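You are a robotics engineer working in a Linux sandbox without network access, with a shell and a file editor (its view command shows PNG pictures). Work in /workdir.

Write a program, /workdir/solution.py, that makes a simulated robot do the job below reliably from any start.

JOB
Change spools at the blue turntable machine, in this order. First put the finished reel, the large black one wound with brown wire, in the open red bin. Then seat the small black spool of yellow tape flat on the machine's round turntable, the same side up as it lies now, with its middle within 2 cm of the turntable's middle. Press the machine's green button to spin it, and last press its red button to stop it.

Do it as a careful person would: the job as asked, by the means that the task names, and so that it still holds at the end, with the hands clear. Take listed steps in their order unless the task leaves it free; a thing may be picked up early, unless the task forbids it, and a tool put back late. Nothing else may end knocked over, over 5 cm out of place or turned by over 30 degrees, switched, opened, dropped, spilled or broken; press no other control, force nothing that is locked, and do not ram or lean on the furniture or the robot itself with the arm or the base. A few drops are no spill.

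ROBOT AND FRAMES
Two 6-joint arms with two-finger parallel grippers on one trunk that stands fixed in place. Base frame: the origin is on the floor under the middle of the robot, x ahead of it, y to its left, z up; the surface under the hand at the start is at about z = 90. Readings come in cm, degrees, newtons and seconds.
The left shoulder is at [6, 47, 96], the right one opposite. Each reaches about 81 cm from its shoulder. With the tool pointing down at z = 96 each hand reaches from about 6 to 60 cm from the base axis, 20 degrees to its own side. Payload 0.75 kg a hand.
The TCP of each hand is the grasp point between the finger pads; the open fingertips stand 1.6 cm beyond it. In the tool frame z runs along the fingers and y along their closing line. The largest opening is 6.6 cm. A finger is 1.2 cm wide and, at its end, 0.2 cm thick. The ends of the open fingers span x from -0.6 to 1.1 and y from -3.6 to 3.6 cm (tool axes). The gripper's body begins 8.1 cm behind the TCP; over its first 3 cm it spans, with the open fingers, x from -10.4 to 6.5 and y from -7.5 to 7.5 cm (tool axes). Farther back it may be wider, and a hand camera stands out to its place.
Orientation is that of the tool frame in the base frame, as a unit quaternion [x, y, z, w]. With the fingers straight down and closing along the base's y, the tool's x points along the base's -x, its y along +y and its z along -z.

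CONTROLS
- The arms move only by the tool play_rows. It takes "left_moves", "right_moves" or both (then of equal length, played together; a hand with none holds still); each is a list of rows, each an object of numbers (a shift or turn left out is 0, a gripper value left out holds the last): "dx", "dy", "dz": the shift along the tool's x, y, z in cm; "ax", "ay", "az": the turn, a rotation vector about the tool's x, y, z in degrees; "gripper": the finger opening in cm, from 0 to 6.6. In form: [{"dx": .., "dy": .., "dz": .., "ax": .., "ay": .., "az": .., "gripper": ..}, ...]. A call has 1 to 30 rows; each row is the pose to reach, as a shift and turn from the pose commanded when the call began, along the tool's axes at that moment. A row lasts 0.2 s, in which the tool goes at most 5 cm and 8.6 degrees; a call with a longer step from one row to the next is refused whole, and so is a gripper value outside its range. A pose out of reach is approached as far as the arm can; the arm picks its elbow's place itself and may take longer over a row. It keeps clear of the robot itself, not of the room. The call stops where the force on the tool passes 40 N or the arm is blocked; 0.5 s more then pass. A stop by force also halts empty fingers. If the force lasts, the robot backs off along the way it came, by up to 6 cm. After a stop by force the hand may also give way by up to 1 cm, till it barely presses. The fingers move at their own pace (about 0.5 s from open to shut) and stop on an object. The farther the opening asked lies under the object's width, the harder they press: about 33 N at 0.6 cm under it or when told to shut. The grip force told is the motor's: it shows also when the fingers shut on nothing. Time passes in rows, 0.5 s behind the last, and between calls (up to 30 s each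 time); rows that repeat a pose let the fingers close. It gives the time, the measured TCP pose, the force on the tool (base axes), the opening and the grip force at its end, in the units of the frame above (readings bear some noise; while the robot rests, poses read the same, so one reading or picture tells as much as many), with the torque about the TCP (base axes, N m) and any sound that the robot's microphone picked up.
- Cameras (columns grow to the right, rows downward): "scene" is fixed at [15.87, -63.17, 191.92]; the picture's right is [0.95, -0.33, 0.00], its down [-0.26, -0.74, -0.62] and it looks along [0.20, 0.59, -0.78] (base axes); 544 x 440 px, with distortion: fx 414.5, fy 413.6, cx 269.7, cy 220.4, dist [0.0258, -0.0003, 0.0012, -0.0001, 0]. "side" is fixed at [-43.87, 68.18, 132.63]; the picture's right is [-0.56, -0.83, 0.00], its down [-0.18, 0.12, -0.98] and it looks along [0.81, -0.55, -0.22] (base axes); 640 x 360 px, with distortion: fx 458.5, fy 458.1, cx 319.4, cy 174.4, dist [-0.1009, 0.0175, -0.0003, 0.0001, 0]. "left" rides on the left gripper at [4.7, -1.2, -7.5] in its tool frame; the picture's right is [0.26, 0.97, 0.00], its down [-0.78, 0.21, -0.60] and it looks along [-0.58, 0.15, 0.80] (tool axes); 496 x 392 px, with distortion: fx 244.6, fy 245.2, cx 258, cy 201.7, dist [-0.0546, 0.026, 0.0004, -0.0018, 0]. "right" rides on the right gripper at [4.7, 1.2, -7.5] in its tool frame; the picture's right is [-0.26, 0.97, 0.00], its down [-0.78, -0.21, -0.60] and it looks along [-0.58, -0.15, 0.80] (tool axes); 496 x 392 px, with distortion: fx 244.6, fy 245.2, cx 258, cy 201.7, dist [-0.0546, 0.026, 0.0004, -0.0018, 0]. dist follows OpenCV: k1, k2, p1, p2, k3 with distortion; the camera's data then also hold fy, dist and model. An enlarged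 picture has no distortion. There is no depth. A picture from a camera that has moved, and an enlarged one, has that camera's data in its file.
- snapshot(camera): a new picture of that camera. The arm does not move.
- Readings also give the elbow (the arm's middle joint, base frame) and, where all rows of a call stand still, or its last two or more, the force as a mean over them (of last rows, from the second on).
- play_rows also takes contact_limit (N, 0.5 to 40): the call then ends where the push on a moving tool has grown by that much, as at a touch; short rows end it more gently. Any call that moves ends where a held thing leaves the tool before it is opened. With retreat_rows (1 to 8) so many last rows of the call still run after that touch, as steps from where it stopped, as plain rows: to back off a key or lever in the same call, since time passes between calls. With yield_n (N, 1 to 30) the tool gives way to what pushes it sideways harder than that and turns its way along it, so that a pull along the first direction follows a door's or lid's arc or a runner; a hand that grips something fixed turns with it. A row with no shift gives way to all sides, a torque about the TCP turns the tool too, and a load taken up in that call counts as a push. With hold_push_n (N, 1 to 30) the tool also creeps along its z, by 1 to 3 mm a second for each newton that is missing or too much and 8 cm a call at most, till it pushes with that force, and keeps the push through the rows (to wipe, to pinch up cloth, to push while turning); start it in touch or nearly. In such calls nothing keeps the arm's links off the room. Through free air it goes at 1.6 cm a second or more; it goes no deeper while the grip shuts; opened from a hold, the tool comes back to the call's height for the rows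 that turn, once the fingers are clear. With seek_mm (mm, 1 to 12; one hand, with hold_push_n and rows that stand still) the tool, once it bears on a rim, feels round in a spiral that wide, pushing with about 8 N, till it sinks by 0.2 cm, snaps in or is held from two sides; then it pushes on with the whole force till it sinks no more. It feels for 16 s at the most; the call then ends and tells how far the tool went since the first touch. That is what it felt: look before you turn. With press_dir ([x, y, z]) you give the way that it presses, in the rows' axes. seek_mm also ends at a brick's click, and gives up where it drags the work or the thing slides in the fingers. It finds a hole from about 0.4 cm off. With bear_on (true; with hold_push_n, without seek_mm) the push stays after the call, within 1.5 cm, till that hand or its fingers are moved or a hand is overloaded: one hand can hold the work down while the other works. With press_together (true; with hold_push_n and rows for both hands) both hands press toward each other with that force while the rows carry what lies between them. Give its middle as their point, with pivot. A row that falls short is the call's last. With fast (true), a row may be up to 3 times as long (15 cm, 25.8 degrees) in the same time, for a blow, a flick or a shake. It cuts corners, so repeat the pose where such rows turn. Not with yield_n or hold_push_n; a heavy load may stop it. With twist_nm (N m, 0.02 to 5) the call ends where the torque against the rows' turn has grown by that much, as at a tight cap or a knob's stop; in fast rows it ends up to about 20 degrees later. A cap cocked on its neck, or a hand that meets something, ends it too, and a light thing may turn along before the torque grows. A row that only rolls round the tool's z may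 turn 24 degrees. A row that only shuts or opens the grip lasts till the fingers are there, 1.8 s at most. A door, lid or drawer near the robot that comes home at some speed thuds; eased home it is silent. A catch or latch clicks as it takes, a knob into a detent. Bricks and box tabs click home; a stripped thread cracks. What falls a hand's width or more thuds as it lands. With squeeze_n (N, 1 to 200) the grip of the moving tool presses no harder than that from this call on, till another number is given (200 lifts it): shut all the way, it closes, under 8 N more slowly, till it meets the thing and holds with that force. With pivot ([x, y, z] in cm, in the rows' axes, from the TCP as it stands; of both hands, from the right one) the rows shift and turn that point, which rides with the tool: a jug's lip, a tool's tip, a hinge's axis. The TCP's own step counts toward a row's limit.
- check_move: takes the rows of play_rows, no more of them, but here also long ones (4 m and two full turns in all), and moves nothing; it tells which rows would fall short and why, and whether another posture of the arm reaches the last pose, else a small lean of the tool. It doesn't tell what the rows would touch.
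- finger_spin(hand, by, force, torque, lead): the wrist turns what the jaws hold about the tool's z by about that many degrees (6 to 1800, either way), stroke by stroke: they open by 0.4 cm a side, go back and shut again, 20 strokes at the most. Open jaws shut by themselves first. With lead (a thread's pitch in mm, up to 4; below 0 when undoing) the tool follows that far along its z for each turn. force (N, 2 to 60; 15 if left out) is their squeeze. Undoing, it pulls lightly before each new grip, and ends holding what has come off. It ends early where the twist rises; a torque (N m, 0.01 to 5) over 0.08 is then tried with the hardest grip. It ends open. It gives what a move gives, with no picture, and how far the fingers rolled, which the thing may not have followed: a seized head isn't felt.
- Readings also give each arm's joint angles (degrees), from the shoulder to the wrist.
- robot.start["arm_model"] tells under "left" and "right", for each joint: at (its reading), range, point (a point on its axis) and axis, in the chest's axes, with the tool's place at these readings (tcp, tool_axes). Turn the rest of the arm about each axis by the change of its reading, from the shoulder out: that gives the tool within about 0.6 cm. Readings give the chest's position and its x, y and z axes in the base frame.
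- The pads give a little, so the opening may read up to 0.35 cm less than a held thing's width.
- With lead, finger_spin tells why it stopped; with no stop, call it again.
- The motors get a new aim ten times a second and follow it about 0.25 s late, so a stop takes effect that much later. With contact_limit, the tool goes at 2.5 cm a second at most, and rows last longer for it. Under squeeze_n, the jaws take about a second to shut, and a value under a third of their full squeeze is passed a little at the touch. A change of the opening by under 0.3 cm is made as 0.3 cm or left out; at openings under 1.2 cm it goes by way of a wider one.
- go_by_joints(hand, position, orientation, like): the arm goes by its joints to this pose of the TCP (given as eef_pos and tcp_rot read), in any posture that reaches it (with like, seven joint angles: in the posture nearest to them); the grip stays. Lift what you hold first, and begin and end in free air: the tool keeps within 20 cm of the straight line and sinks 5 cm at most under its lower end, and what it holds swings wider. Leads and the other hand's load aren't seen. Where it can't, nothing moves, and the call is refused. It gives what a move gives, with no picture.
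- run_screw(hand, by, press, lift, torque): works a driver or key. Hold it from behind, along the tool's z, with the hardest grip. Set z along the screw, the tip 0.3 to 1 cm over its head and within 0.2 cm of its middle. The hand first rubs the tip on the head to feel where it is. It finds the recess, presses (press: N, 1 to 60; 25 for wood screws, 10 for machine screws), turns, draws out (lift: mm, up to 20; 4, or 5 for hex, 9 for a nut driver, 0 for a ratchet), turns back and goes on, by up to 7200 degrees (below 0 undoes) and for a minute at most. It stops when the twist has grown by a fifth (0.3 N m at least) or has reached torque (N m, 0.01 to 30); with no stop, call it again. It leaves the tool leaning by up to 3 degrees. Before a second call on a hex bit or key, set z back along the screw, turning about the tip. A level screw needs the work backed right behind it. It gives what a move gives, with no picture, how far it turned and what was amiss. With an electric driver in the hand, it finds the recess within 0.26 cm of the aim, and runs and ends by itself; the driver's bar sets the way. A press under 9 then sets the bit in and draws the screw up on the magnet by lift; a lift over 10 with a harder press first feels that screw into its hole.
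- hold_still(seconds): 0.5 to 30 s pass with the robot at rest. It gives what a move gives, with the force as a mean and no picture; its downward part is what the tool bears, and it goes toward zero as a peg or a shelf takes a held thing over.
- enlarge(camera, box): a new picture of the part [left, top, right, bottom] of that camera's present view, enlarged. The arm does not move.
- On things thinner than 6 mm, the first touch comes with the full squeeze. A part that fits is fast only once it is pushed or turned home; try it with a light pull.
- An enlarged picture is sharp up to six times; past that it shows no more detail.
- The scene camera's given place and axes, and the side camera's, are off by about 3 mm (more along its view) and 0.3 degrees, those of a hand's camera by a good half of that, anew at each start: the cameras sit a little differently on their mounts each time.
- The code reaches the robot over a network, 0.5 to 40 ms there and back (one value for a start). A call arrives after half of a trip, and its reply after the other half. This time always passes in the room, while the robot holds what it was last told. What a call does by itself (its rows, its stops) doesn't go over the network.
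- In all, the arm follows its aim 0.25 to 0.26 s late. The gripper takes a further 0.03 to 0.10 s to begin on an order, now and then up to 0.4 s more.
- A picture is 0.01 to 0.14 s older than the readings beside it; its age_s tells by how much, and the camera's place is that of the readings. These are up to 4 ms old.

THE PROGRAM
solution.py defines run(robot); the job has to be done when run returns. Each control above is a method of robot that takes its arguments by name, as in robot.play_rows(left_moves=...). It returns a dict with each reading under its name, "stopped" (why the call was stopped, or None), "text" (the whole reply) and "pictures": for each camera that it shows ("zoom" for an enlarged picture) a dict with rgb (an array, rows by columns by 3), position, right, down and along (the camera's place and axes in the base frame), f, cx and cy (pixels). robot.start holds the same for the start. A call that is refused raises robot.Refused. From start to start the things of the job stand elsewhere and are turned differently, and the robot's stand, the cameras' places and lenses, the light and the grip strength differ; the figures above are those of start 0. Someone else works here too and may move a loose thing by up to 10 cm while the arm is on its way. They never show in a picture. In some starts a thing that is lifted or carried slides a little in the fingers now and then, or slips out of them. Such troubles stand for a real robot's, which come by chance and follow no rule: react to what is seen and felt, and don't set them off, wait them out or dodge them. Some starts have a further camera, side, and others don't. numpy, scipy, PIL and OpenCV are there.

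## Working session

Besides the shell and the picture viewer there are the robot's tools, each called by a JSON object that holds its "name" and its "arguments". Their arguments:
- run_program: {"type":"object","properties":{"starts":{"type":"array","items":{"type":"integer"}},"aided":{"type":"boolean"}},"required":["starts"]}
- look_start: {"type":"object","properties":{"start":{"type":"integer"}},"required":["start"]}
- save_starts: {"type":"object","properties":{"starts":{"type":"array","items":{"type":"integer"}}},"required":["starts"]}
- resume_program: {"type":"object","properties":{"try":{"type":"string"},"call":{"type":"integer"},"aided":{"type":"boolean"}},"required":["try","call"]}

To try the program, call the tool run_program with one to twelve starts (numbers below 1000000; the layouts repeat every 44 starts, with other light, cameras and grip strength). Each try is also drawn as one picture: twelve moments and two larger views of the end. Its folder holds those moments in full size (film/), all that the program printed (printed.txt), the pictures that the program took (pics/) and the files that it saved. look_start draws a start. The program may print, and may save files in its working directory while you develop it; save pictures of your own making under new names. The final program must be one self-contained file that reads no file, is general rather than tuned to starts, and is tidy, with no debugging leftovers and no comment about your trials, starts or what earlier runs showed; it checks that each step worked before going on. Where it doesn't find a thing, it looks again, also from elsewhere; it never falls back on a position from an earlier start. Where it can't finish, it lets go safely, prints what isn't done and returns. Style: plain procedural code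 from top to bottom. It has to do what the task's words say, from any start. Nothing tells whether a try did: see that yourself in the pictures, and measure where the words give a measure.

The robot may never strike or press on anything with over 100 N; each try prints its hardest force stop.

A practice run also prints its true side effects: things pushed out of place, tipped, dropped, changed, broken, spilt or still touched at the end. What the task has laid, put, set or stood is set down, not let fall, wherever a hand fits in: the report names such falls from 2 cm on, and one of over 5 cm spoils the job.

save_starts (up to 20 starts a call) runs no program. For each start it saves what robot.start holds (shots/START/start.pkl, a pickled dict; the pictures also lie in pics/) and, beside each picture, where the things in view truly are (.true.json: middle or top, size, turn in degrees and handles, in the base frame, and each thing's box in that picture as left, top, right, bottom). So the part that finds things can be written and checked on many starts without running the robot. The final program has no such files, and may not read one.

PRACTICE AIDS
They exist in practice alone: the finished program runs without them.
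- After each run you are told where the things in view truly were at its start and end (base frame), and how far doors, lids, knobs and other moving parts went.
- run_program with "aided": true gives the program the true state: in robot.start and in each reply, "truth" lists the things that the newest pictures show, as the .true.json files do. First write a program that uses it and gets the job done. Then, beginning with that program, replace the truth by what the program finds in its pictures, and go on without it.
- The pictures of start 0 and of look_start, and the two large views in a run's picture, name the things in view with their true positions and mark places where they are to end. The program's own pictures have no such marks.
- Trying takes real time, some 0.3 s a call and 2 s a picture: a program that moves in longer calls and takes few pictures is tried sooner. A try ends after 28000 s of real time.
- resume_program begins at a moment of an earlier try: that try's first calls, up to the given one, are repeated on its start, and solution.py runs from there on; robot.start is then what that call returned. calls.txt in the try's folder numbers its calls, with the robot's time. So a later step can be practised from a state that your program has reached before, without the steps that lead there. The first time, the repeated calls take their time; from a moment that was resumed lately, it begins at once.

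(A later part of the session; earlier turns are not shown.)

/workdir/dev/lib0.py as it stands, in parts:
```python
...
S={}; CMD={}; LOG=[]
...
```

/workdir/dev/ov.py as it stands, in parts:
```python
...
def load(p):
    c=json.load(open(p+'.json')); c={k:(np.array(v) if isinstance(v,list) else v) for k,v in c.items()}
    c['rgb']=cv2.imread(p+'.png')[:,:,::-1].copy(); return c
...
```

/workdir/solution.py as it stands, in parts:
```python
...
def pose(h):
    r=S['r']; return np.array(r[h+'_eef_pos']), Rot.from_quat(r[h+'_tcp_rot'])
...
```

View /workdir/v/a.png

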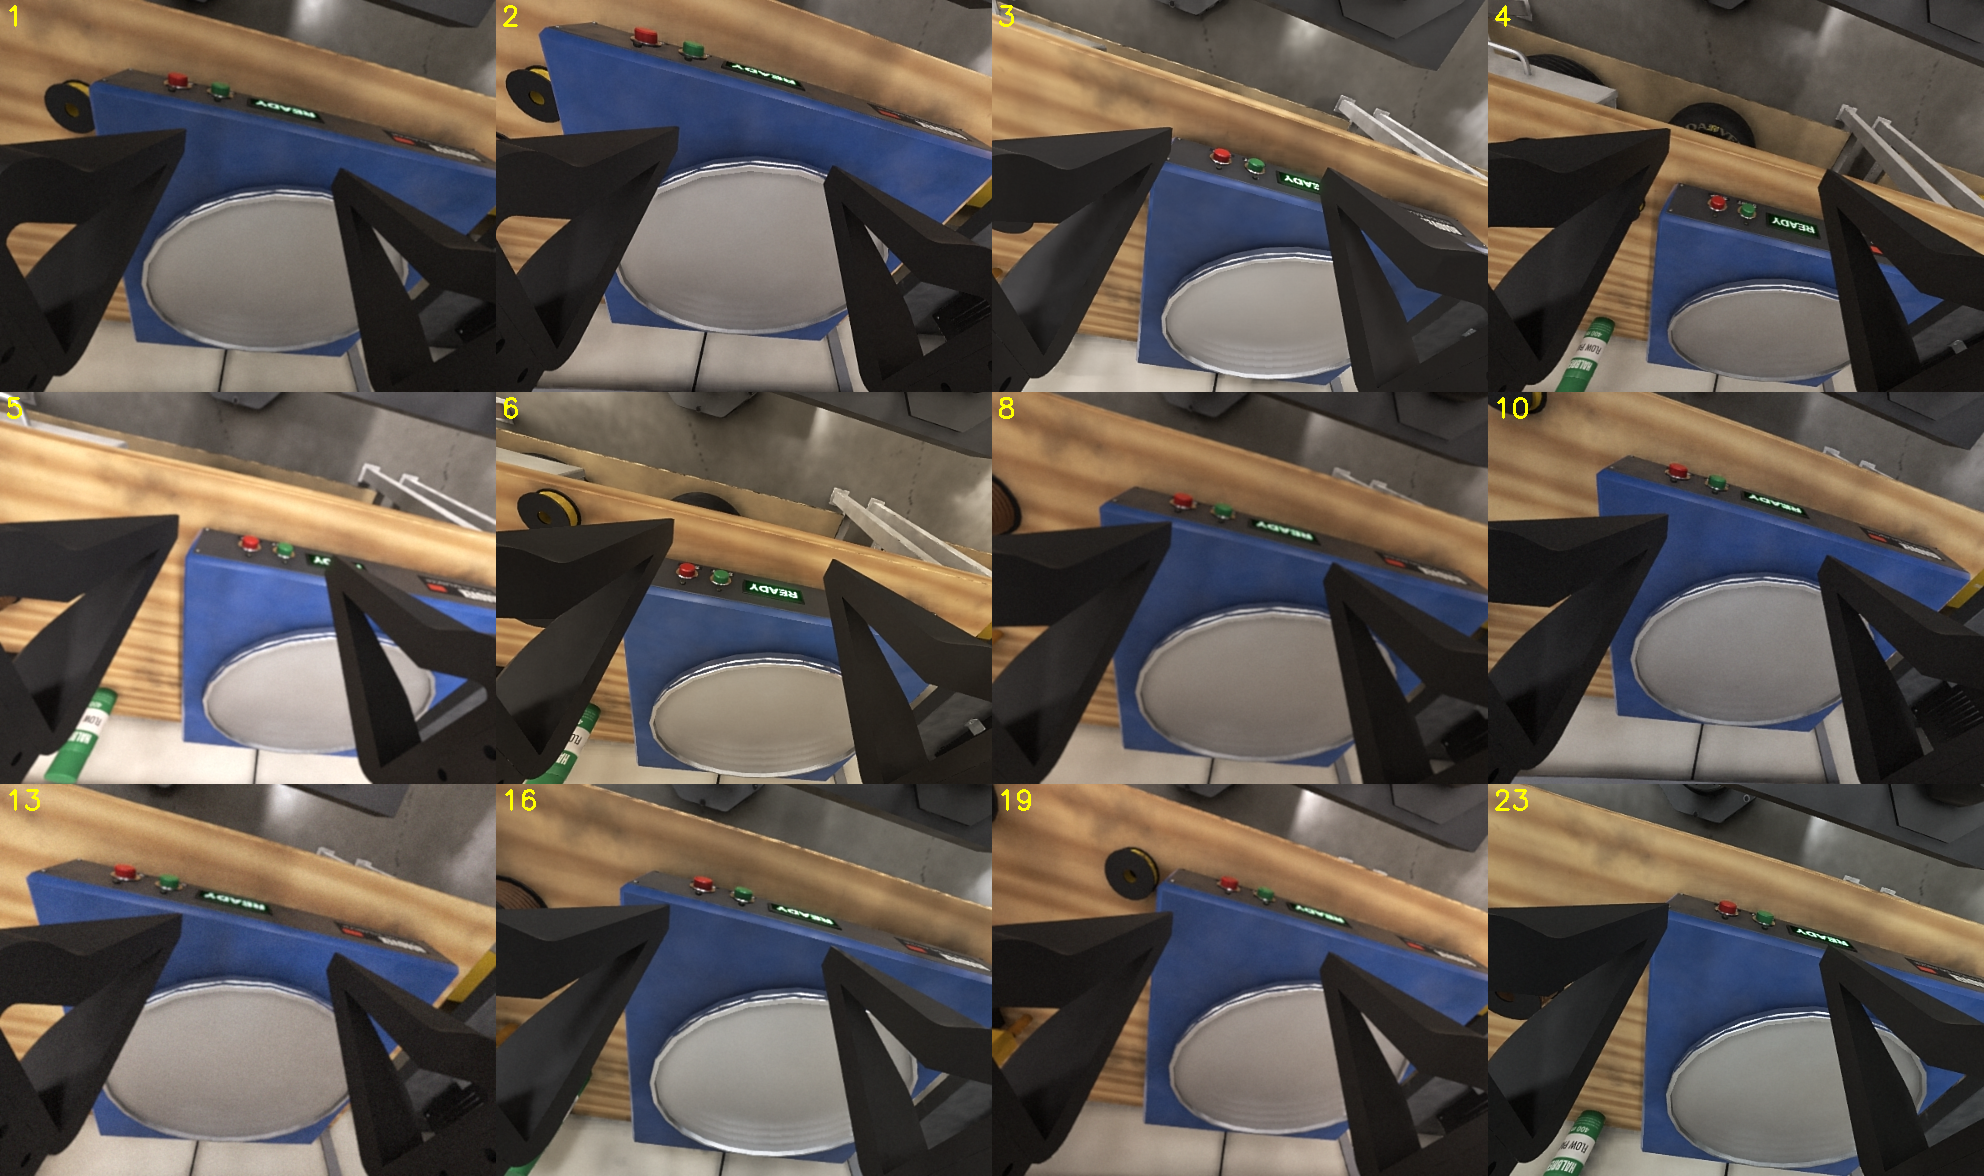

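```bash
cd /workdir; cat > dev/p1_see.py <<'E'
import cv2
import numpy as np
from scipy.ndimage import map_coordinates
from scipy.spatial.transform import Rotation

# ---------------------------------------------------------------- shapes (cm)
# A shape is a list of convex parts, each with the kind of its surface.
MARKED, PLAIN, HIDDEN = 1, 2, 3
UP = np.array([0.0, 0.0, 1.0])
LEVEL = Rotation.identity()


def disc(radius, low, high, corners=36):
    turn = np.linspace(0, 2 * np.pi, corners, endpoint=False)
    return np.array([[radius * np.cos(a), radius * np.sin(a), z] for z in (low, high) for a in turn])


def block(xs, ys, zs):
    return np.array([[x, y, z] for x in xs for y in ys for z in zs], float)


def spool(name, radius, height, wound, hole, colour):
    parts = [(disc(radius, 0, 0.25), MARKED), (disc(wound, 0.25, height - 0.25), PLAIN),
             (disc(radius, height - 0.25, height), MARKED)]
    return dict(name=name, radius=radius, height=height, wound=wound, hole=hole, colour=colour, parts=parts)


REEL = spool("reel", 4.96, 6.0, 4.42, 1.32, "brown")
TAPE = spool("tape spool", 3.16, 2.8, 2.83, 0.85, "yellow")

# The bin's x runs from its low front to its back.
BIN_SIDE = [(-8.5, 0), (-8.5, 3.4), (-5.1, 7.5), (8.5, 7.5), (8.5, 0)]
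BIN_PARTS = [(np.array([[x, side * y, z] for x, z in BIN_SIDE for y in (5.0, 5.25)]), MARKED) for side in (1, -1)]
BIN_PARTS += [(block(xs, (-5.25, 5.25), zs), MARKED)
              for xs, zs in (((-8.5, 8.5), (0, 0.25)), ((8.25, 8.5), (0, 7.5)), ((-8.5, -8.25), (0, 3.4)))]

# One finger in the tool frame, y counted from its gripping edge: sections from the tip upward.
FINGER = [(1.6, (0.05, 1.05), (0.0, 0.2)), (-2.7, (-1.35, 2.25), (0.42, 2.1)),
          (-4.3, (-1.9, 3.0), (0.55, 2.7)), (-5.2, (-1.9, 3.0), (0.5, 2.7)), (-6.6, (-1.6, 1.8), (0.6, 2.7))]


def finger_parts(opening, sections=FINGER):
    rings = [block(xs, ys, [z]) + [0, opening / 2, 0] for z, xs, ys in sections]
    return [(np.vstack(pair) * [1, side, 1], MARKED) for side in (1, -1) for pair in zip(rings, rings[1:])]


# ---------------------------------------------------------------- pictures
def make_view(picture):
    """A picture as an undistorted pinhole view."""
    rgb = np.ascontiguousarray(picture["rgb"])
    f, cx, cy = picture["f"], picture["cx"], picture["cy"]
    if picture.get("dist") is not None:
        given = np.array([[f, 0, cx], [0, picture.get("fy", f), cy], [0, 0, 1]])
        wanted = np.array([[f, 0, cx], [0, f, cy], [0, 0, 1]])
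        maps = cv2.initUndistortRectifyMap(given, np.array(picture["dist"], float), None, wanted,
                                           rgb.shape[1::-1], cv2.CV_32FC1)
        rgb = cv2.remap(rgb, *maps, cv2.INTER_CUBIC, borderMode=cv2.BORDER_REPLICATE)
    axes = Rotation.from_matrix([picture["right"], picture["down"], picture["along"]]).as_matrix()
    return dict(rgb=cv2.GaussianBlur(rgb.astype(np.float32), (0, 0), 0.7), eye=np.array(picture["position"], float),
                axes=axes, f=f, centre=np.array([cx, cy]), hidden=np.zeros(rgb.shape[:2], np.uint8))


def project(view, points):
    local = (np.asarray(points, float) - view["eye"]) @ view["axes"].T
    return view["centre"] + view["f"] * local[..., :2] / np.maximum(local[..., 2:], 0.3)


def rays(view, pixels):
    flat = (np.asarray(pixels, float) - view["centre"]) / view["f"]
    along = np.concatenate([flat, np.ones_like(flat[..., :1])], -1) @ view["axes"]
    return along / np.linalg.norm(along, axis=-1, keepdims=True)


def on_plane(view, pixels, height):
    along = rays(view, pixels)
    return view["eye"] + along * (height - view["eye"][2]) / np.minimum(along[..., 2:], -1e-3)


def sample(image, pixels, order=1, outside=0):
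    return map_coordinates(image, [pixels[..., 1], pixels[..., 0]], order=order, cval=outside)


def fill_hull(canvas, pixels, value):
    hull = cv2.convexHull(np.clip(pixels, -2e4, 2e4).astype(np.float32), returnPoints=False)[:, 0]
    cv2.fillConvexPoly(canvas, np.round(np.clip(pixels[hull], -2e4, 2e4) * 16).astype(np.int32), value, shift=4)
    return hull


def ramp(value, low, high):
    return np.clip((value - low) / (high - low), 0, 1)


def colour(view, name):
    """How well each pixel has that colour, from 0 to 1."""
    if name not in view:
        r, g, b = np.moveaxis(view["rgb"], 2, 0)
        most, least = view["rgb"].max(2), view["rgb"].min(2)
        if name == "black":
            fit = ramp(most, 95, 70) * ramp(most - least - 0.15 * most, 18, 8)
        elif name == "red":
            fit = ramp((r - g) / (r + g + 10), 0.3, 0.45) * ramp((g - b) / (r + 10), 0.22, 0.14)
        elif name == "blue":
            fit = ramp((b - r) / (b + r + 10), 0.1, 0.2)
        elif name == "green":
            fit = ramp((g - np.maximum(r, b)) / (g + 10), 0.1, 0.2)
        elif name == "yellow":
            fit = ramp((g - b) / (r + 10), 0.36, 0.46) * ramp(g / (r + 1), 0.6, 0.68)
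        else:
            fit = ramp((r - b) / (r + 10), 0.12, 0.22) * ramp(g / (r + 1), 0.86, 0.78) * ramp(g / (r + 1), 0.35, 0.45)
        view[name] = fit.astype(np.float32)
    return view[name]


# ---------------------------------------------------------------- fitting a shape's outline
def draw_shape(view, parts, pos, rot):
    """The kind of surface at each pixel, and the parts' outlines as closed chains of their corners."""
    canvas = np.zeros_like(view["hidden"])
    chains = []
    eye = rot.inv().apply(view["eye"] - pos)
    for corners, kind in sorted(parts, key=lambda part: -np.linalg.norm(part[0].mean(0) - eye)):
        chains.append(corners[fill_hull(canvas, project(view, pos + rot.apply(corners)), kind)])
    canvas[view["hidden"] > 0] = HIDDEN
    return canvas, chains


def outline(view, parts, pos, rot):
    """Points of the shape on the visible border of its marked surfaces, with outward normals in the picture."""
    canvas, chains = draw_shape(view, parts, pos, rot)
    points, normals = [], []
    for chain in chains:
        pixels = project(view, pos + rot.apply(chain))
        steps = np.roll(pixels, -1, 0) - pixels
        lengths = np.linalg.norm(steps, axis=1) + 1e-9
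        ends = np.cumsum(lengths)
        places = np.arange(0, ends[-1], np.clip(ends[-1] / 100, 1.5, max(6, ends[-1] / 600)))
        side = np.searchsorted(ends, places, side="right")
        share = (1 - (ends[side] - places) / lengths[side])[:, None]
        points.append(chain[side] * (1 - share) + np.roll(chain, -1, 0)[side] * share)
        normals.append(steps[side][:, ::-1] * [1, -1] / lengths[side, None])
    points, normals = np.vstack(points), np.vstack(normals)
    pixels = project(view, pos + rot.apply(points))
    behind, ahead = (sample(canvas, pixels + way * normals, 0, HIDDEN) for way in (-1.6, 1.6))
    keep = ((behind == MARKED) != (ahead == MARKED)) & (behind != HIDDEN) & (ahead != HIDDEN)
    return points[keep], (normals * np.where(behind == MARKED, 1, -1)[:, None])[keep]


def find_edges(view, name, pixels, normals, reach):
    """For each pixel, how far along its normal the colour ends, and whether such an edge is there."""
    steps = np.arange(-reach - 3, reach + 3.1, 0.5)
    lines = pixels[:, None] + steps[:, None] * normals[:, None]
    shade = np.stack([sample(view["rgb"][..., k], lines) for k in range(3)], -1)
    match = sample(colour(view, name), lines)
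    seen = sample(view["hidden"], lines, 0, 1) == 0
    slope = np.linalg.norm(shade[:, 7:-5] - shade[:, 5:-7], axis=2)
    drop = np.maximum(match[:, :-12], match[:, 2:-10]) - np.minimum(match[:, 12:], match[:, 10:-2])
    score = np.minimum(slope, 12 + 0.3 * slope) * (drop > 0.4) * seen[:, :-12] * seen[:, 12:]
    score[:, 1:-1] *= (slope[:, 1:-1] >= slope[:, 2:]) & (slope[:, 1:-1] >= slope[:, :-2])
    best = 1 + np.argmax((score / (1 + (steps[6:-6] / reach) ** 2))[:, 1:-1], 1)
    rows = np.arange(len(best))
    before, peak, after = (slope[rows, best + k] for k in (-1, 0, 1))
    fine = 0.25 * (after - before) / np.maximum(2 * peak - before - after, 1e-3)
    return steps[6:-6][best] + np.clip(fine, -0.5, 0.5), score[rows, best] > 4


def fit_shape(view, parts, name, pos, rot, shift_sd, turn_sd, reaches, pivot=(0, 0, 0)):
    """Moves a shape till its outline lies on the picture's edges.

    The spreads (cm, degrees; base axes) tell how far the guess may be off. Gives the pose and
    the share of the visible outline that found its edge.
    """
    spread = np.r_[np.broadcast_to(shift_sd, 3), np.radians(np.broadcast_to(turn_sd, 3))] + 1e-6
    hinge = pos + rot.apply(pivot)
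    move = np.zeros(6)

    def posed(move):
        turn = Rotation.from_rotvec(move[3:])
        return hinge + move[:3] + turn.apply(pos - hinge), turn * rot

    def pixels_at(move, points):
        at, turned = posed(move)
        return project(view, at + turned.apply(points))

    support = 0.0
    for reach in reaches:
        points, normals = outline(view, parts, *posed(move))
        if len(points) < 15:
            return pos, rot, 0.0
        pixels = pixels_at(move, points)
        offsets, found = find_edges(view, name, pixels, normals, reach)
        edges = pixels + offsets[:, None] * normals
        slopes = np.stack([((pixels_at(move + 1e-3 * unit, points) - pixels) * normals).sum(1) * 1e3
                           for unit in np.eye(6)], 1)
        for width in np.geomspace(reach, max(reach / 4, 1.0), 4):
            gaps = ((edges - pixels_at(move, points)) * normals).sum(1)
            weighted = slopes.T * found / (1 + (gaps / width) ** 2) ** 2 * min(1, 40 / len(gaps)) / (0.6 * width) ** 2
            move += np.linalg.solve(weighted @ slopes + np.diag(spread ** -2.0), weighted @ gaps - move / spread ** 2)
        gaps = ((edges - pixels_at(move, points)) * normals).sum(1)
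        support = float(np.mean(found & (np.abs(gaps) < 1.5 + 0.01 * np.ptp(pixels, axis=0).max())))
    return (*posed(move), support)
E
cat > dev/dbg.py <<'E'
import json,pickle,glob,sys,os
def loadpic(p):
    c=json.load(open(p+'.json')); c['rgb']=cv2.imread(p+'.png')[:,:,::-1].copy(); return c
def show(view,shapes,crop=None,size=480,label=''):
    im=(255*np.clip(view['rgb'][:,:,::-1]/255.,0,1)**0.7).astype(np.uint8)
    pts=[project(view,pos+rot.apply(outline(view,parts,pos,rot)[0])) if len(outline(view,parts,pos,rot)[0]) else np.zeros((0,2)) for parts,pos,rot in shapes]
    allp=np.vstack(pts) if pts else np.zeros((0,2))
    H,W=im.shape[:2]
    if crop and len(allp): c=(allp.min(0)+allp.max(0))/2; s=np.ptp(allp,axis=0).max()*crop
    else: c=np.array([W/2,H/2]); s=max(W,H)
    k=size/s; M=np.array([[k,0,size/2-k*c[0]],[0,k,size/2-k*c[1]]])
    im=im.copy(); im[view['hidden']>0]=im[view['hidden']>0]//2+np.array([60,0,60],np.uint8)
    im=cv2.warpAffine(im,M,(size,size),flags=cv2.INTER_CUBIC)
    for u in allp:
        u=k*(u-c)+size/2; cv2.circle(im,(int(round(u[0])),int(round(u[1]))),1,(0,255,0),-1)
    cv2.putText(im,label,(3,14),0,0.45,(0,255,255),1)
    return im
def grid(ims,nc,path):
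    ims=list(ims)
    while len(ims)%nc: ims.append(ims[0]*0)
    cv2.imwrite(path,np.vstack([np.hstack(ims[i:i+nc]) for i in range(0,len(ims),nc)]))
np.set_printoptions(precision=2,suppress=True,linewidth=200)
E
cat > dev/t_finger.py <<'E'
exec(open('dev/p1_see.py').read()); exec(open('dev/dbg.py').read())
from scipy.optimize import least_squares
V=[]
for s in range(32):
    d=pickle.load(open(f'shots/{s}/start.pkl','rb'))
    for h in ('left','right'):
        v=make_view(d['pictures'][h]); p=np.array(d[h+'_eef_pos']); R=Rotation.from_quat(d[h+'_tcp_rot'])
        v['eye']=R.inv().apply(v['eye']-p); v['axes']=v['axes']@R.as_matrix(); v['w']=d[h+'_gripper_width']; v['h']=h; V.append(v)
for h in('left','right'):
    print(h,np.mean([v['eye'] for v in V if v['h']==h],0),np.std([v['eye'] for v in V if v['h']==h],0),np.mean([v['axes'] for v in V if v['h']==h],0).round(4).tolist())
def secs(x): return [(1.6,(x[0],x[1]),(x[6],x[6]+0.2)),(-2.0,(x[2],x[3]),(x[4],x[5]))]
x=np.array([0.05,1.05,-1.1,2.05,0.35,1.8,0])
for it in range(4):
    data=[]; out=[]
    for v in V:
        parts=finger_parts(v['w'],secs(x)); v['hidden'][:]=0; v['hidden'][270:]=1; v['hidden'][:,:60]=1; v['hidden'][:,440:]=1
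        pos,rot,sup=fit_shape(v,parts,'black',np.zeros(3),LEVEL,0.2,0.15,[12,8,4,3],pivot=v['eye'])
        pts,n=outline(v,parts,pos,rot); k=pts[:,2]>-1.95; pts,n=pts[k],n[k]
        u=project(v,pos+rot.apply(pts)); o,f=find_edges(v,'black',u,n,4)
        # barycentric coordinates of the points in the finger
        t=(1.6-pts[:,2])/3.6; sg=np.sign(pts[:,1]); S=secs(x)
        lo=np.c_[S[0][1][0]*(1-t)+S[1][1][0]*t,S[0][2][0]*(1-t)+S[1][2][0]*t]; hi=np.c_[S[0][1][1]*(1-t)+S[1][1][1]*t,S[0][2][1]*(1-t)+S[1][2][1]*t]
        b=(np.c_[pts[:,0],np.abs(pts[:,1])-v['w']/2]-lo)/(hi-lo)
        data.append((v,pos,rot,t[f],sg[f],b[f],(u+o[:,None]*n)[f],n[f])); out.append(np.r_[pos+rot.apply([0.5,0,1.6])-[0.5,0,1.6],sup])
    out=np.array(out); print(out[0::2].mean(0),out[1::2].mean(0),out.std(0),out[:,3].min())
    def res(z):
        xx=z[:7]; S=secs(xx); r=[]
        for i,(v,pos,rot,t,sg,b,e,n) in enumerate(data):
            lo=np.c_[S[0][1][0]*(1-t)+S[1][1][0]*t,S[0][2][0]*(1-t)+S[1][2][0]*t]; hi=np.c_[S[0][1][1]*(1-t)+S[1][1][1]*t,S[0][2][1]*(1-t)+S[1][2][1]*t]
            q=lo+b*(hi-lo); P=np.c_[q[:,0],sg*(q[:,1]+v['w']/2),1.6-3.6*t]
            sh=z[7+3*i:10+3*i]
            r.append(((project(v,P+sh)-e)*n).sum(1)*0.4); r.append(sh/0.17)
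        r.append((xx-x)/0.3); r.append([xx[6]/0.02])
        return np.concatenate(r)
    z=least_squares(res,np.r_[x,out[:,:3].ravel()],loss='soft_l1',max_nfev=8); x=z.x[:7]; print(x,np.median(np.abs(z.fun))/.4)
grid([show(d[0],[(finger_parts(6.6,secs(x)),z.x[7+3*i:10+3*i],LEVEL)],crop=0.8) for i,d in enumerate(data[:8])],4,'v/a.png')
E
python3 dev/t_finger.py
```

```text
left [ 4.71 -1.23 -7.42] [0.07 0.06 0.03] [[0.2561, 0.9666, 0.0002], [-0.7754, 0.2056, -0.597], [-0.5771, 0.1528, 0.8022]]
right [ 4.71  1.25 -7.6 ] [0.02 0.02 0.02] [[-0.2559, 0.9667, -0.0004], [-0.7754, -0.2055, -0.5971], [-0.5773, -0.1525, 0.8022]]
[-0.29 -0.02  0.1   0.56] [-0.29  0.03 -0.08  0.6 ] [0.12 0.13 0.17 0.05] 0.4101123595505618
[-0.15  0.84 -1.39  1.59  0.32  1.75 -0.01] 0.1861534953723748
[ 0.   -0.02  0.11  0.66] [-0.01  0.02 -0.09  0.74] [0.12 0.13 0.21 0.07] 0.5384615384615384
[-0.15  0.84 -1.4   1.56  0.32  1.75 -0.01] 0.17592339036872773
[ 0.01 -0.02  0.12  0.65] [-0.01  0.02 -0.08  0.73] [0.12 0.13 0.21 0.07] 0.532608695652174
[-0.15  0.84 -1.4   1.56  0.32  1.75 -0.01] 0.17776790873827514
[ 0.01 -0.02  0.12  0.65] [-0.01  0.02 -0.08  0.73] [0.12 0.13 0.21 0.07] 0.532608695652174
[-0.15  0.84 -1.4   1.56  0.32  1.75 -0.01] 0.17883659781356448
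```

View /workdir/v/a.png

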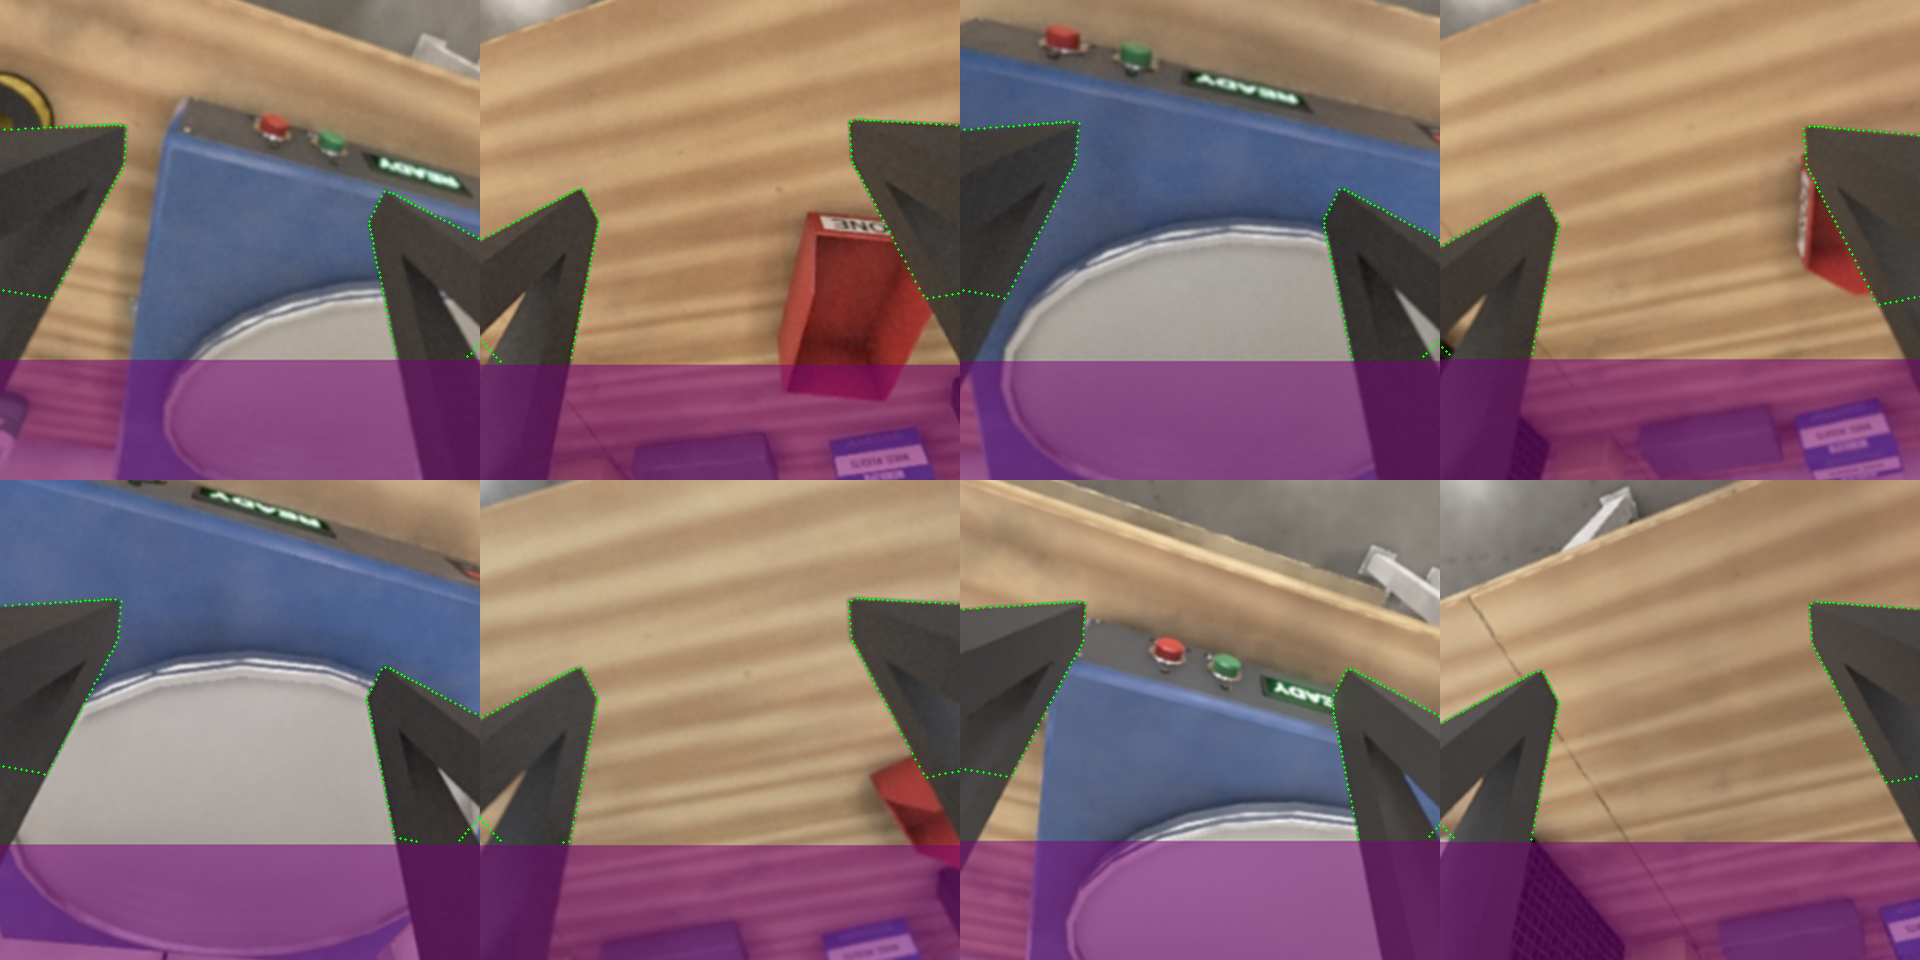

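```bash
cd /workdir; python3 - <<'E'
s=open('dev/p1_see.py').read()
a=s.index('FINGER = ['); b=s.index('def finger_parts')
s=s[:a]+'''FINGER = [(1.6, (-0.15, 0.84), (0.0, 0.2)), (-2.0, (-1.4, 1.56), (0.32, 1.75)),
          (-4.3, (-2.2, 2.8), (0.5, 2.7)), (-5.3, (-2.2, 2.8), (0.4, 2.8)), (-6.6, (-1.8, 1.7), (0.5, 2.8))]


'''+s[b:]
open('dev/p1_see.py','w').write(s)
E
cat > dev/t_spool.py <<'E'
exec(open('dev/p1_see.py').read()); exec(open('dev/dbg.py').read())
AX={'left':np.array([[0.2561,0.9666,0.0002],[-0.7754,0.2056,-0.597],[-0.5771,0.1528,0.8022]]),'right':np.array([[-0.2559,0.9667,-0.0004],[-0.7754,-0.2055,-0.5971],[-0.5773,-0.1525,0.8022]])}
EYE={'left':np.array([4.71,-1.23,-7.42]),'right':np.array([4.71,1.25,-7.6])}
ims=[]; dl={}
for h in AX:
    v=make_view(loadpic('runs/003_start0/pics/000_'+h)); v['eye']=EYE[h]; v['axes']=AX[h]
    pos,rot,sup=fit_shape(v,finger_parts(6.6,FINGER[:2]),'black',np.zeros(3),LEVEL,0.2,0,[12,8,4,3]); dl[h]=pos; print(h,pos,sup)
for n,h,w,K,P in [('003_start0/pics/013_right','right',6.6,REEL,(38.9,-23.1)),('003_start0/pics/015_right','right',6.6,REEL,(38.9,-23.1)),('003_start0/pics/017_right','right',0,REEL,(38.9,-23.1)),('003_start0/pics/018_zoom','right',0,REEL,(38.9,-23.1)),
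  ('003_start0/pics/020_left','left',6.6,TAPE,(37.6,-4.4)),('003_start0/pics/000_left','left',6.6,TAPE,(37.6,-4.4)),('004_start0/pics/006_right','right',0,REEL,(38.9,-23.1)),('004_start0/pics/011_right','right',0,REEL,(38.8,-23.1)),('004_start0/pics/015_right','right',0,REEL,(38.7,-23.2)),
  ('004_start0/pics/024_right','right',0,TAPE,(37.6,-4.4)),('004_start0/pics/035_right','right',5.6,REEL,(38.6,-23.2)),('004_start0/pics/038_right','right',5.6,REEL,(38.6,-23.2))]:
    v=make_view(loadpic('runs/'+n)); R=Rotation.from_matrix(v['axes'].T@AX[h]); p=v['eye']-R.apply(EYE[h]); v['eye']=v['eye']-R.apply(dl[h])
    for c,_ in finger_parts(w): fill_hull(v['hidden'],project(v,p+R.apply(c)),1)
    v['hidden']=cv2.dilate(v['hidden'],np.ones((7,7),np.uint8))
    P0=np.array([*P,90.]); k=v['f']/245
    pos,rot,sup=fit_shape(v,K['parts'],'black',P0,LEVEL,1.5,[4,4,0],[int(k*x) for x in [30,20,10,5,3]],pivot=(0,0,K['height']))
    top=pos+rot.apply([0,0,K['height']]); tcp_true=P0+[0,0,K['height']]+rot.inv().apply(p-top)
    print(n,'tcp',p,'true-read',tcp_true-p,'tilt',rot.inv().as_rotvec(degrees=True),round(sup,2))
    ims.append(show(v,[(K['parts'],pos,rot)],crop=1.5,label=n[-9:]))
grid(ims,4,'v/a.png')
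E
time python3 dev/t_spool.py
```

```text
left [ 0.1  -0.    0.05] 0.595
right [ 0.03  0.   -0.02] 0.628140703517588
003_start0/pics/013_right tcp [ 36.28 -22.71 107.02] true-read [ 0.4  -0.5  -0.05] tilt [-2.68  0.66 -0.  ] 0.99
003_start0/pics/015_right tcp [ 38.72 -23.07 102.42] true-read [ 0.24 -0.46 -0.08] tilt [-2.74 -0.07  0.  ] 1.0
003_start0/pics/017_right tcp [ 38.91 -23.08 100.9 ] true-read [ 0.31 -0.49 -0.04] tilt [-2.54  0.35 -0.  ] 0.9
003_start0/pics/018_zoom tcp [ 38.91 -23.08 100.9 ] true-read [ 0.3  -0.59  0.09] tilt [-1.18  0.48 -0.  ] 1.0
003_start0/pics/020_left tcp [ 31.41   6.32 112.93] true-read [-0.09  0.07 -0.17] tilt [ 0.67 -2.06  0.  ] 0.5
003_start0/pics/000_left tcp [ 25.89  13.24 117.29] true-read [-0.23  0.4  -0.26] tilt [ 0.53 -2.88  0.  ] 0.43
004_start0/pics/006_right tcp [ 41.91 -22.96  99.87] true-read [ 0.31 -0.45 -0.05] tilt [-2.51  0.85  0.  ] 0.98
004_start0/pics/011_right tcp [ 38.85 -23.15  99.07] true-read [ 0.32 -0.44 -0.05] tilt [-2.85  0.41 -0.  ] 0.97
004_start0/pics/015_right tcp [ 38.67 -23.2   96.61] true-read [ 0.27 -0.51 -0.03] tilt [-2.8  -0.03  0.  ] 0.97
004_start0/pics/024_right tcp [37.7  -4.3  96.44] true-read [ 0.43 -0.49 -0.15] tilt [-2.95  0.21 -0.  ] 0.99Traceback (most recent call last):
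  File "/workdir/dev/t_spool.py", line 15, in <module>
    pos,rot,sup=fit_shape(v,K['parts'],'black',P0,LEVEL,1.5,[4,4,0],[int(k*x) for x in [30,20,10,5,3]],pivot=(0,0,K['height']))
                ~~~~~~~~~^^^^^^^^^^^^^^^^^^^^^^^^^^^^^^^^^^^^^^^^^^^^^^^^^^^^^^^^^^^^^^^^^^^^^^^^^^^^^^^^^^^^^^^^^^^^^^^^^^^^^^
  File "<string>", line 185, in fit_shape
  File "<string>", line 137, in outline
IndexError: index 36 is out of bounds for axis 0 with size 36

real	0m1.116s
user	0m1.197s
sys	0m0.099s
```

View /workdir/v/a.png

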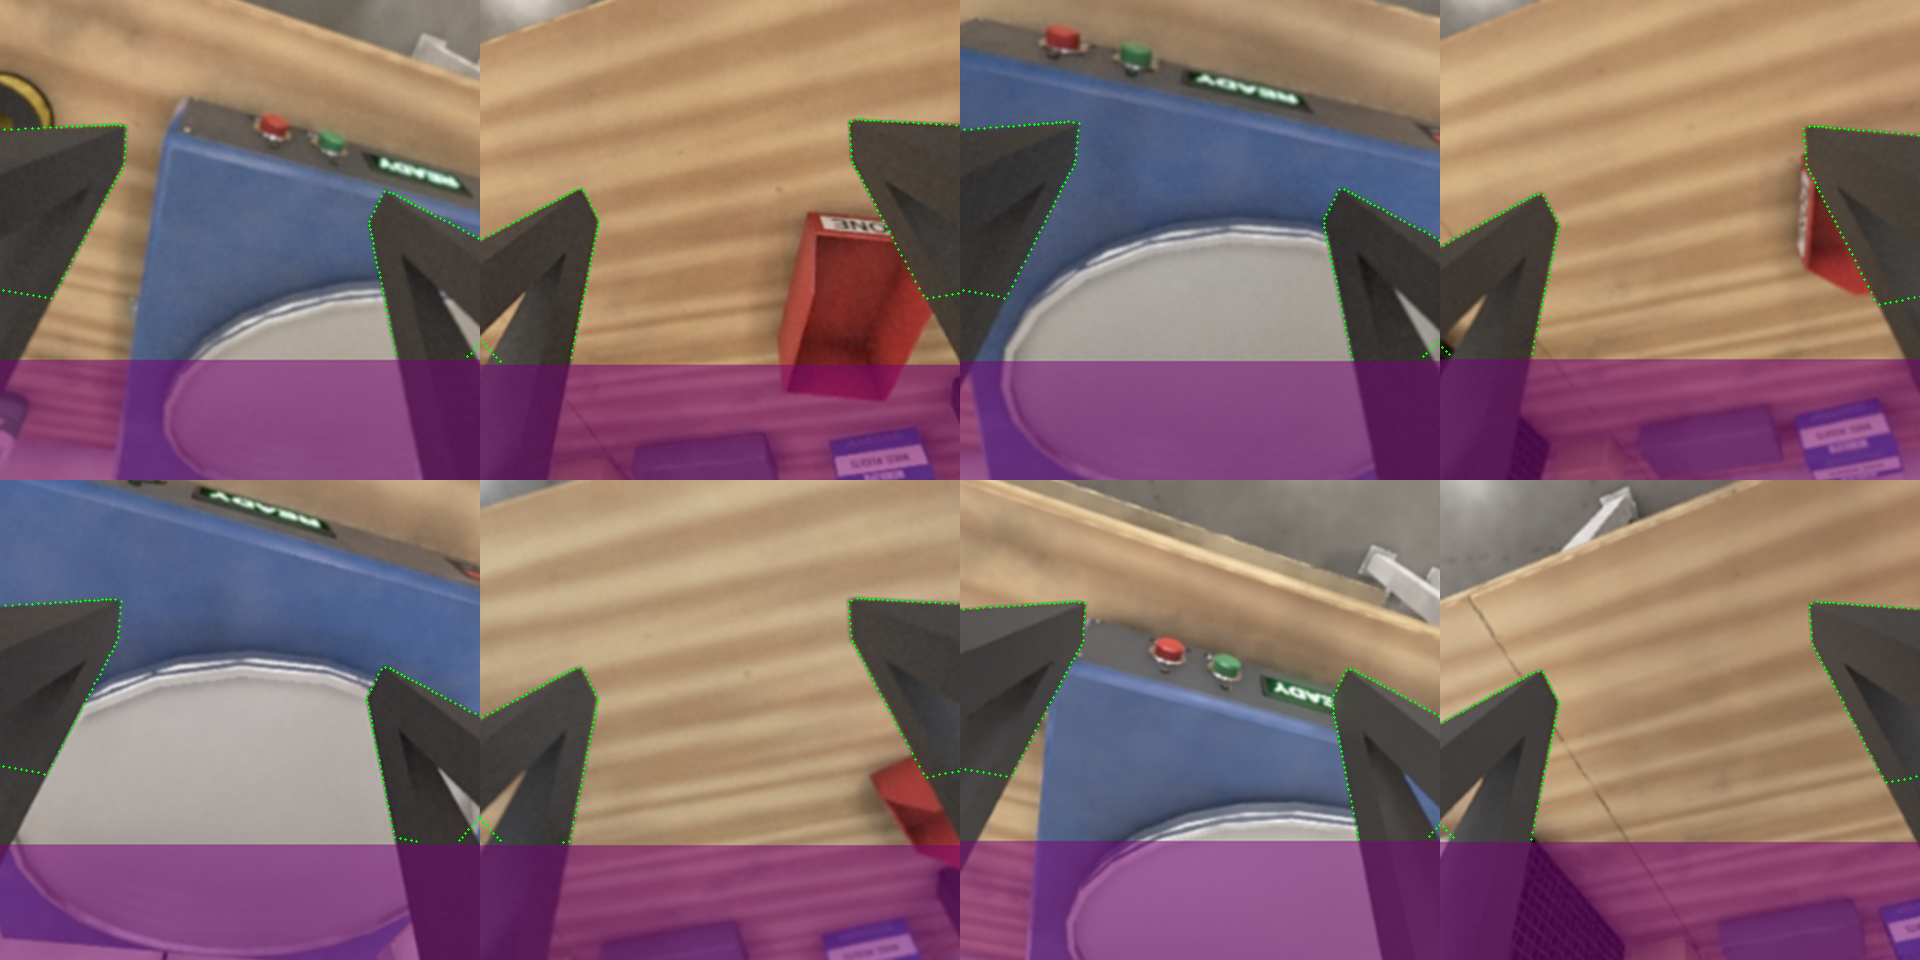

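```bash
cd /workdir; python3 - <<'E'
s=open('dev/p1_see.py').read()
s=s.replace("places = np.arange(0, ends[-1], np.clip","places = np.arange(0, ends[-1] - 1e-6, np.clip")
open('dev/p1_see.py','w').write(s)
E
cat > dev/p2_move.py <<'E'


# ---------------------------------------------------------------- the arms
UPPER_ARM, FOREARM, HAND = 30.59, 30.0, 20.0
QUARTER = Rotation.from_euler("y", 90, degrees=True)
# Command minus reading of each joint at rest (degrees), after turning down and after turning up.
FIRST_LAG = [[-0.3, -1.8, -0.2, -0.3, -0.6, -0.4], [0.3, -0.1, 0.8, 0.3, 0.0, 0.4]]
SMALLEST_TURN = np.array([0.06, 0.1, 0.15, 0.4, 0.3, 0.5])


def tool_turn(heading, tilt=0.0, roll=0.0):
    """Fingers down, leaned by tilt to point toward the heading, then rolled about their own axis."""
    angles = np.stack(np.broadcast_arrays(heading, 180.0 - np.asarray(tilt), roll), -1)
    return Rotation.from_euler("ZYZ", angles, degrees=True)


def joints_for(arm, pos, rot):
    """Waist, shoulder, elbow and wrist angles for a pose, and the wrist's distance from the shoulder."""
    wrist = pos - rot.apply([0, 0, HAND]) - arm["shoulder"]
    stretch = np.linalg.norm(wrist, axis=-1)
    span = np.clip(stretch, 1, UPPER_ARM + FOREARM - 0.01)
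    waist, rise = np.arctan2(wrist[..., 1], wrist[..., 0]), np.arcsin(wrist[..., 2] / stretch)
    upper = rise + np.arccos((UPPER_ARM ** 2 + span ** 2 - FOREARM ** 2) / (2 * UPPER_ARM * span))
    fore = rise - np.arccos((FOREARM ** 2 + span ** 2 - UPPER_ARM ** 2) / (2 * FOREARM * span))
    in_hand = Rotation.from_euler("ZY", np.stack([waist, -fore], -1)).inv() * rot * QUARTER.inv()
    angles = np.concatenate([np.stack([waist, np.pi / 2 - upper, upper - fore], -1), in_hand.as_euler("XYX")], -1)
    return np.degrees(angles), stretch


def links_for(arm, joints):
    """Elbow, wrist, TCP and the tool's turn at these joint angles."""
    waist, lean, bend = np.moveaxis(np.radians(joints[..., :3]), -1, 0)

    def link(length, slope):
        return length * np.stack([np.sin(slope) * np.cos(waist), np.sin(slope) * np.sin(waist), np.cos(slope)], -1)

    elbow = arm["shoulder"] + link(UPPER_ARM, lean)
    wrist = elbow + link(FOREARM, lean + bend)
    rot = (Rotation.from_euler("ZY", np.stack([waist, lean + bend - np.pi / 2], -1))
           * Rotation.from_euler("XYX", joints[..., 3:], degrees=True) * QUARTER)
    return elbow, wrist, wrist + rot.apply([0, 0, HAND]), rot


def take_readings(arm, reply):
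    side = arm["side"]
    arm["pos"], arm["read_rot"] = np.array(reply[side + "_eef_pos"]), Rotation.from_quat(reply[side + "_tcp_rot"])
    arm["opening"] = reply[side + "_gripper_width"]
    arm["joints"] = joints_for(arm, arm["pos"], arm["read_rot"])[0]


def make_arm(robot, side):
    start = robot.start
    shoulder = np.array(start["chest position"]) + np.array(start["arm_model"][side]["point"][1])
    arm = dict(robot=robot, side=side, shoulder=shoulder, lag=np.array(FIRST_LAG), lean=LEVEL, mount=np.zeros(3))
    take_readings(arm, start)
    arm["aim"] = arm["pos"], arm["read_rot"]
    return arm


def true_rot(arm):
    """The tool's turn as read, put right by what the hand's camera has shown."""
    return arm["lean"] * arm["read_rot"]


def send_rows(arm, poses, grip=None, **options):
    """Plays commanded poses, in as many calls as they need. Gives why it stopped, or None."""
    chain = [arm["aim"]]
    for pos, rot in poses:
        last_pos, last_rot = chain[-1]
        turn = (last_rot.inv() * rot).as_rotvec()
        count = int(max(np.linalg.norm(pos - last_pos) / 4.5, np.degrees(np.linalg.norm(turn)) / 8)) + 1
        chain += [(last_pos + (pos - last_pos) * k / count, last_rot * Rotation.from_rotvec(turn * k / count))
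                  for k in range(1, count + 1)]
    chain = chain[1:]
    while chain:
        from_pos, from_rot = arm["aim"]
        rows = []
        for pos, rot in chain[:30]:
            turn = (from_rot.inv() * rot).as_rotvec(degrees=True)
            if rows and np.linalg.norm(turn) > 120:
                break
            rows.append(dict(zip(("dx", "dy", "dz", "ax", "ay", "az"),
                                 np.r_[from_rot.inv().apply(pos - from_pos), turn].tolist())))
            if grip is not None:
                rows[-1]["gripper"] = float(grip)
        reply = arm["robot"].play_rows(**{arm["side"] + "_moves": rows}, **options)
        take_readings(arm, reply)
        arm["reply"] = reply
        if reply["stopped"]:
            arm["aim"] = arm["pos"], arm["read_rot"]
            return reply["stopped"]
        arm["aim"], chain = chain[len(rows) - 1], chain[len(rows):]
    return None


def follow(arm, path, grip=None, free=True, **options):
    """Runs through joint angles, leading each joint by the lag that friction and weight give it.

    After a move through free air the lags are learnt anew from where the joints came to rest.
    """
    before = last = arm["joints"]
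    lead = joints_for(arm, *arm["aim"])[0] - before
    way = np.full(6, -1)
    poses = []
    for joints in path:
        turning = np.abs(joints - last) > SMALLEST_TURN
        way = np.where(turning, joints > last, way)
        lead = np.where(turning, arm["lag"][way, np.arange(6)], lead)
        last = np.where(turning, joints, last)
        poses.append(links_for(arm, joints + lead)[2:])
    stopped = send_rows(arm, poses, grip, **options)
    if free and not stopped:
        lag = np.clip(joints_for(arm, *arm["aim"])[0] - arm["joints"], -4, 4)
        for k in np.flatnonzero(way >= 0):
            arm["lag"][way[k], k] += 0.6 * (lag[k] - arm["lag"][way[k], k])
    return stopped


def line(arm, pos, rot, step):
    """Joint angles along the straight way from the present pose."""
    turn = (arm["read_rot"].inv() * arm["lean"].inv() * rot).as_rotvec()
    count = int(max(np.linalg.norm(pos - arm["pos"]) / step, np.degrees(np.linalg.norm(turn)) / (2.5 * step))) + 1
    shares = np.arange(1, count + 1)[:, None] / count
    return joints_for(arm, arm["pos"] + shares * (pos - arm["pos"]),
                      arm["read_rot"] * Rotation.from_rotvec(shares * turn))[0]


def move(arm, pos, rot, step=2.0, within=None, tries=4, grip=None, **options):
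    """Goes straight to a pose; with within (cm) it corrects till it is that near. Tells whether it got there."""
    for _ in range(tries):
        stopped = follow(arm, line(arm, pos, rot, step), grip, **options)
        miss = np.abs((pos - arm["pos"]) * [1, 1, 0.6]).max()
        DEBUG("  move", arm["side"], pos, "err", arm["pos"] - pos, (true_rot(arm) * rot.inv()).as_rotvec(degrees=True).round(1), arm["reply"][arm["side"] + "_ft_force"], "%.1f" % joints_for(arm, pos, rot)[1], (stopped or "")[:70])
        if not stopped and (within is None or miss < within):
            return True
    return False


def set_grip(arm, opening, **options):
    send_rows(arm, [arm["aim"]] * 3, opening, **options)
    DEBUG("  grip", opening, arm["opening"], arm["reply"][arm["side"] + "_finger_force"], arm["reply"]["stopped"])
    return arm["opening"]


def hand_view(arm, picture=None):
    """A view from the hand's camera, put where it truly is, with the fingers masked."""
    view = make_view(picture or arm["robot"].snapshot(camera=arm["side"])["pictures"][arm["side"]])
    view["eye"] = arm["pos"] + arm["lean"].apply(view["eye"] - arm["pos"] - arm["read_rot"].apply(arm["mount"]))
    view["axes"] = view["axes"] @ arm["lean"].as_matrix().T
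    for corners, _ in finger_parts(arm["opening"]):
        fill_hull(view["hidden"], project(view, arm["pos"] + true_rot(arm).apply(corners)), 1)
    view["hidden"] = cv2.dilate(view["hidden"], np.ones((7, 7), np.uint8))
    return view


def check_mount(arm, picture=None):
    """Measures how the camera sits on the hand, from the fingertips in its picture."""
    view = hand_view(arm, picture)
    view["hidden"][:] = 0
    for corners, _ in finger_parts(arm["opening"], FINGER[1:]):
        fill_hull(view["hidden"], project(view, arm["pos"] + true_rot(arm).apply(corners)), 1)
    pos, _, support = fit_shape(view, finger_parts(arm["opening"], FINGER[:2]), "black", arm["pos"], true_rot(arm),
                                0.2, 0, (12, 8, 4, 3))
    DEBUG("mount", arm["side"], true_rot(arm).inv().apply(pos - arm["pos"]), support)
    if support > 0.7:
        arm["mount"] = arm["mount"] + true_rot(arm).inv().apply(pos - arm["pos"])
    return support > 0.7
E
cat > dev/pdbg.py <<'E'


np.set_printoptions(precision=2, suppress=True, linewidth=200)
def DEBUG(*a):
    print(*a)
def TRUTH(robot, cam='scene', zoom=None):
    if 'truth' not in robot.start: return {}
    if zoom is None: r=robot.snapshot(camera=cam)
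    else:
        u=project(make_view(robot.start['pictures'][cam]),zoom); w=55
        r=robot.enlarge(camera=cam,box=[int(u[0]-w),int(u[1]-w*.6),int(u[0]+w),int(u[1]+w*.6)])
    T={t['name']:t for t in r['truth']}
    print('   TRUTH',[(n[:7],t['centre'],t['yaw'],t['tilt']) for n,t in T.items() if n in('welding wire reel','label tape','finished parts bin')])
    return T
E
cat > dev/e4.py <<'E'


def measure(arm,K,pos,wide=True):
    v=hand_view(arm)
    p,rot,sup=fit_shape(v,K['parts'],'black',pos,LEVEL,1.0,[3,3,0],[30,20,10,5,3] if wide else [10,5,3],pivot=(0,0,K['height']))
    arm['lean']=rot.inv()*arm['lean']; p=arm['pos']+rot.inv().apply(p-arm['pos'])
    print('  seen',p,'lean',arm['lean'].as_rotvec(degrees=True),round(sup,2)); return p
def run(robot):
    arm=make_arm(robot,'right'); check_mount(arm,robot.start['pictures']['right'])
    T=TRUTH(robot)
    for name,tilt,roll,D,w,side in [('wall',0,0,1.4,5.6,1),('wall',20,0,1.2,5.6,1),('wall',35,0,0.9,5.6,1),('inside',0,0,1.2,0,0),('wall',15,90,1.4,6.2,-1),('inside',20,0,1.0,0,0)]:
        print('=====',name,tilt,roll)
        reel=np.array(T['welding wire reel']['centre'])-[0,0,3]
        if T['welding wire reel']['tilt']>10: break
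        d=reel-arm['shoulder']; hd=np.degrees(np.arctan2(d[1],d[0])); R=tool_turn(hd,tilt,roll)
        def target(reel,back):
            sec=np.array([0.35,side*(w/2+0.1),1.6]); t=np.radians(tilt)
            if roll==0:
                near=-0.5*np.cos(t)-(D+0.5*np.sin(t))*np.tan(t+0.19); far=0.5*np.cos(t)+max(0,-(D-0.5*np.sin(t))*np.tan(t-0.33)); off=-(near+far)/2
            else: off=0.2
            tip=reel+[0,0,6-D]+off*np.array([np.cos(np.radians(hd)),np.sin(np.radians(hd)),0])
            return tip-R.apply(sec+[0,0,back])
        move(arm,target(reel,6),R,grip=w); reel=measure(arm,REEL,reel)
        move(arm,target(reel,2.6),R,within=0.15); reel=measure(arm,REEL,reel,False)
        move(arm,target(reel,2.4),R,within=0.12,step=.5)
        move(arm,target(reel,0),R,step=0.5,free=False); measure(arm,REEL,reel,False); TRUTH(robot,'side',reel+[0,0,6])
        set_grip(arm,0 if name=='wall' else 3); p0=arm['pos']; TRUTH(robot,'side',reel+[0,0,6])
        move(arm,p0+[0,0,2.5],R,step=0.5); TRUTH(robot,'side',reel+[0,0,6])
        move(arm,p0+[0,5,2.5],R); move(arm,p0+[0,0,2.5],R); print(arm['opening']); TRUTH(robot,'side',reel+[0,0,6])
        move(arm,p0,R,step=0.5,free=False); set_grip(arm,w); move(arm,arm['pos']-R.apply([0,0,5]),R,step=1); T=TRUTH(robot)
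E
cat > dev/build.sh <<'E'
#!/bin/bash
cd /workdir; cat dev/p1_see.py dev/p2_move.py dev/pdbg.py "$@" > solution.py; python3 -m py_compile solution.py
E
chmod +x dev/build.sh; dev/build.sh dev/e4.py
```

```text
(no output)
```

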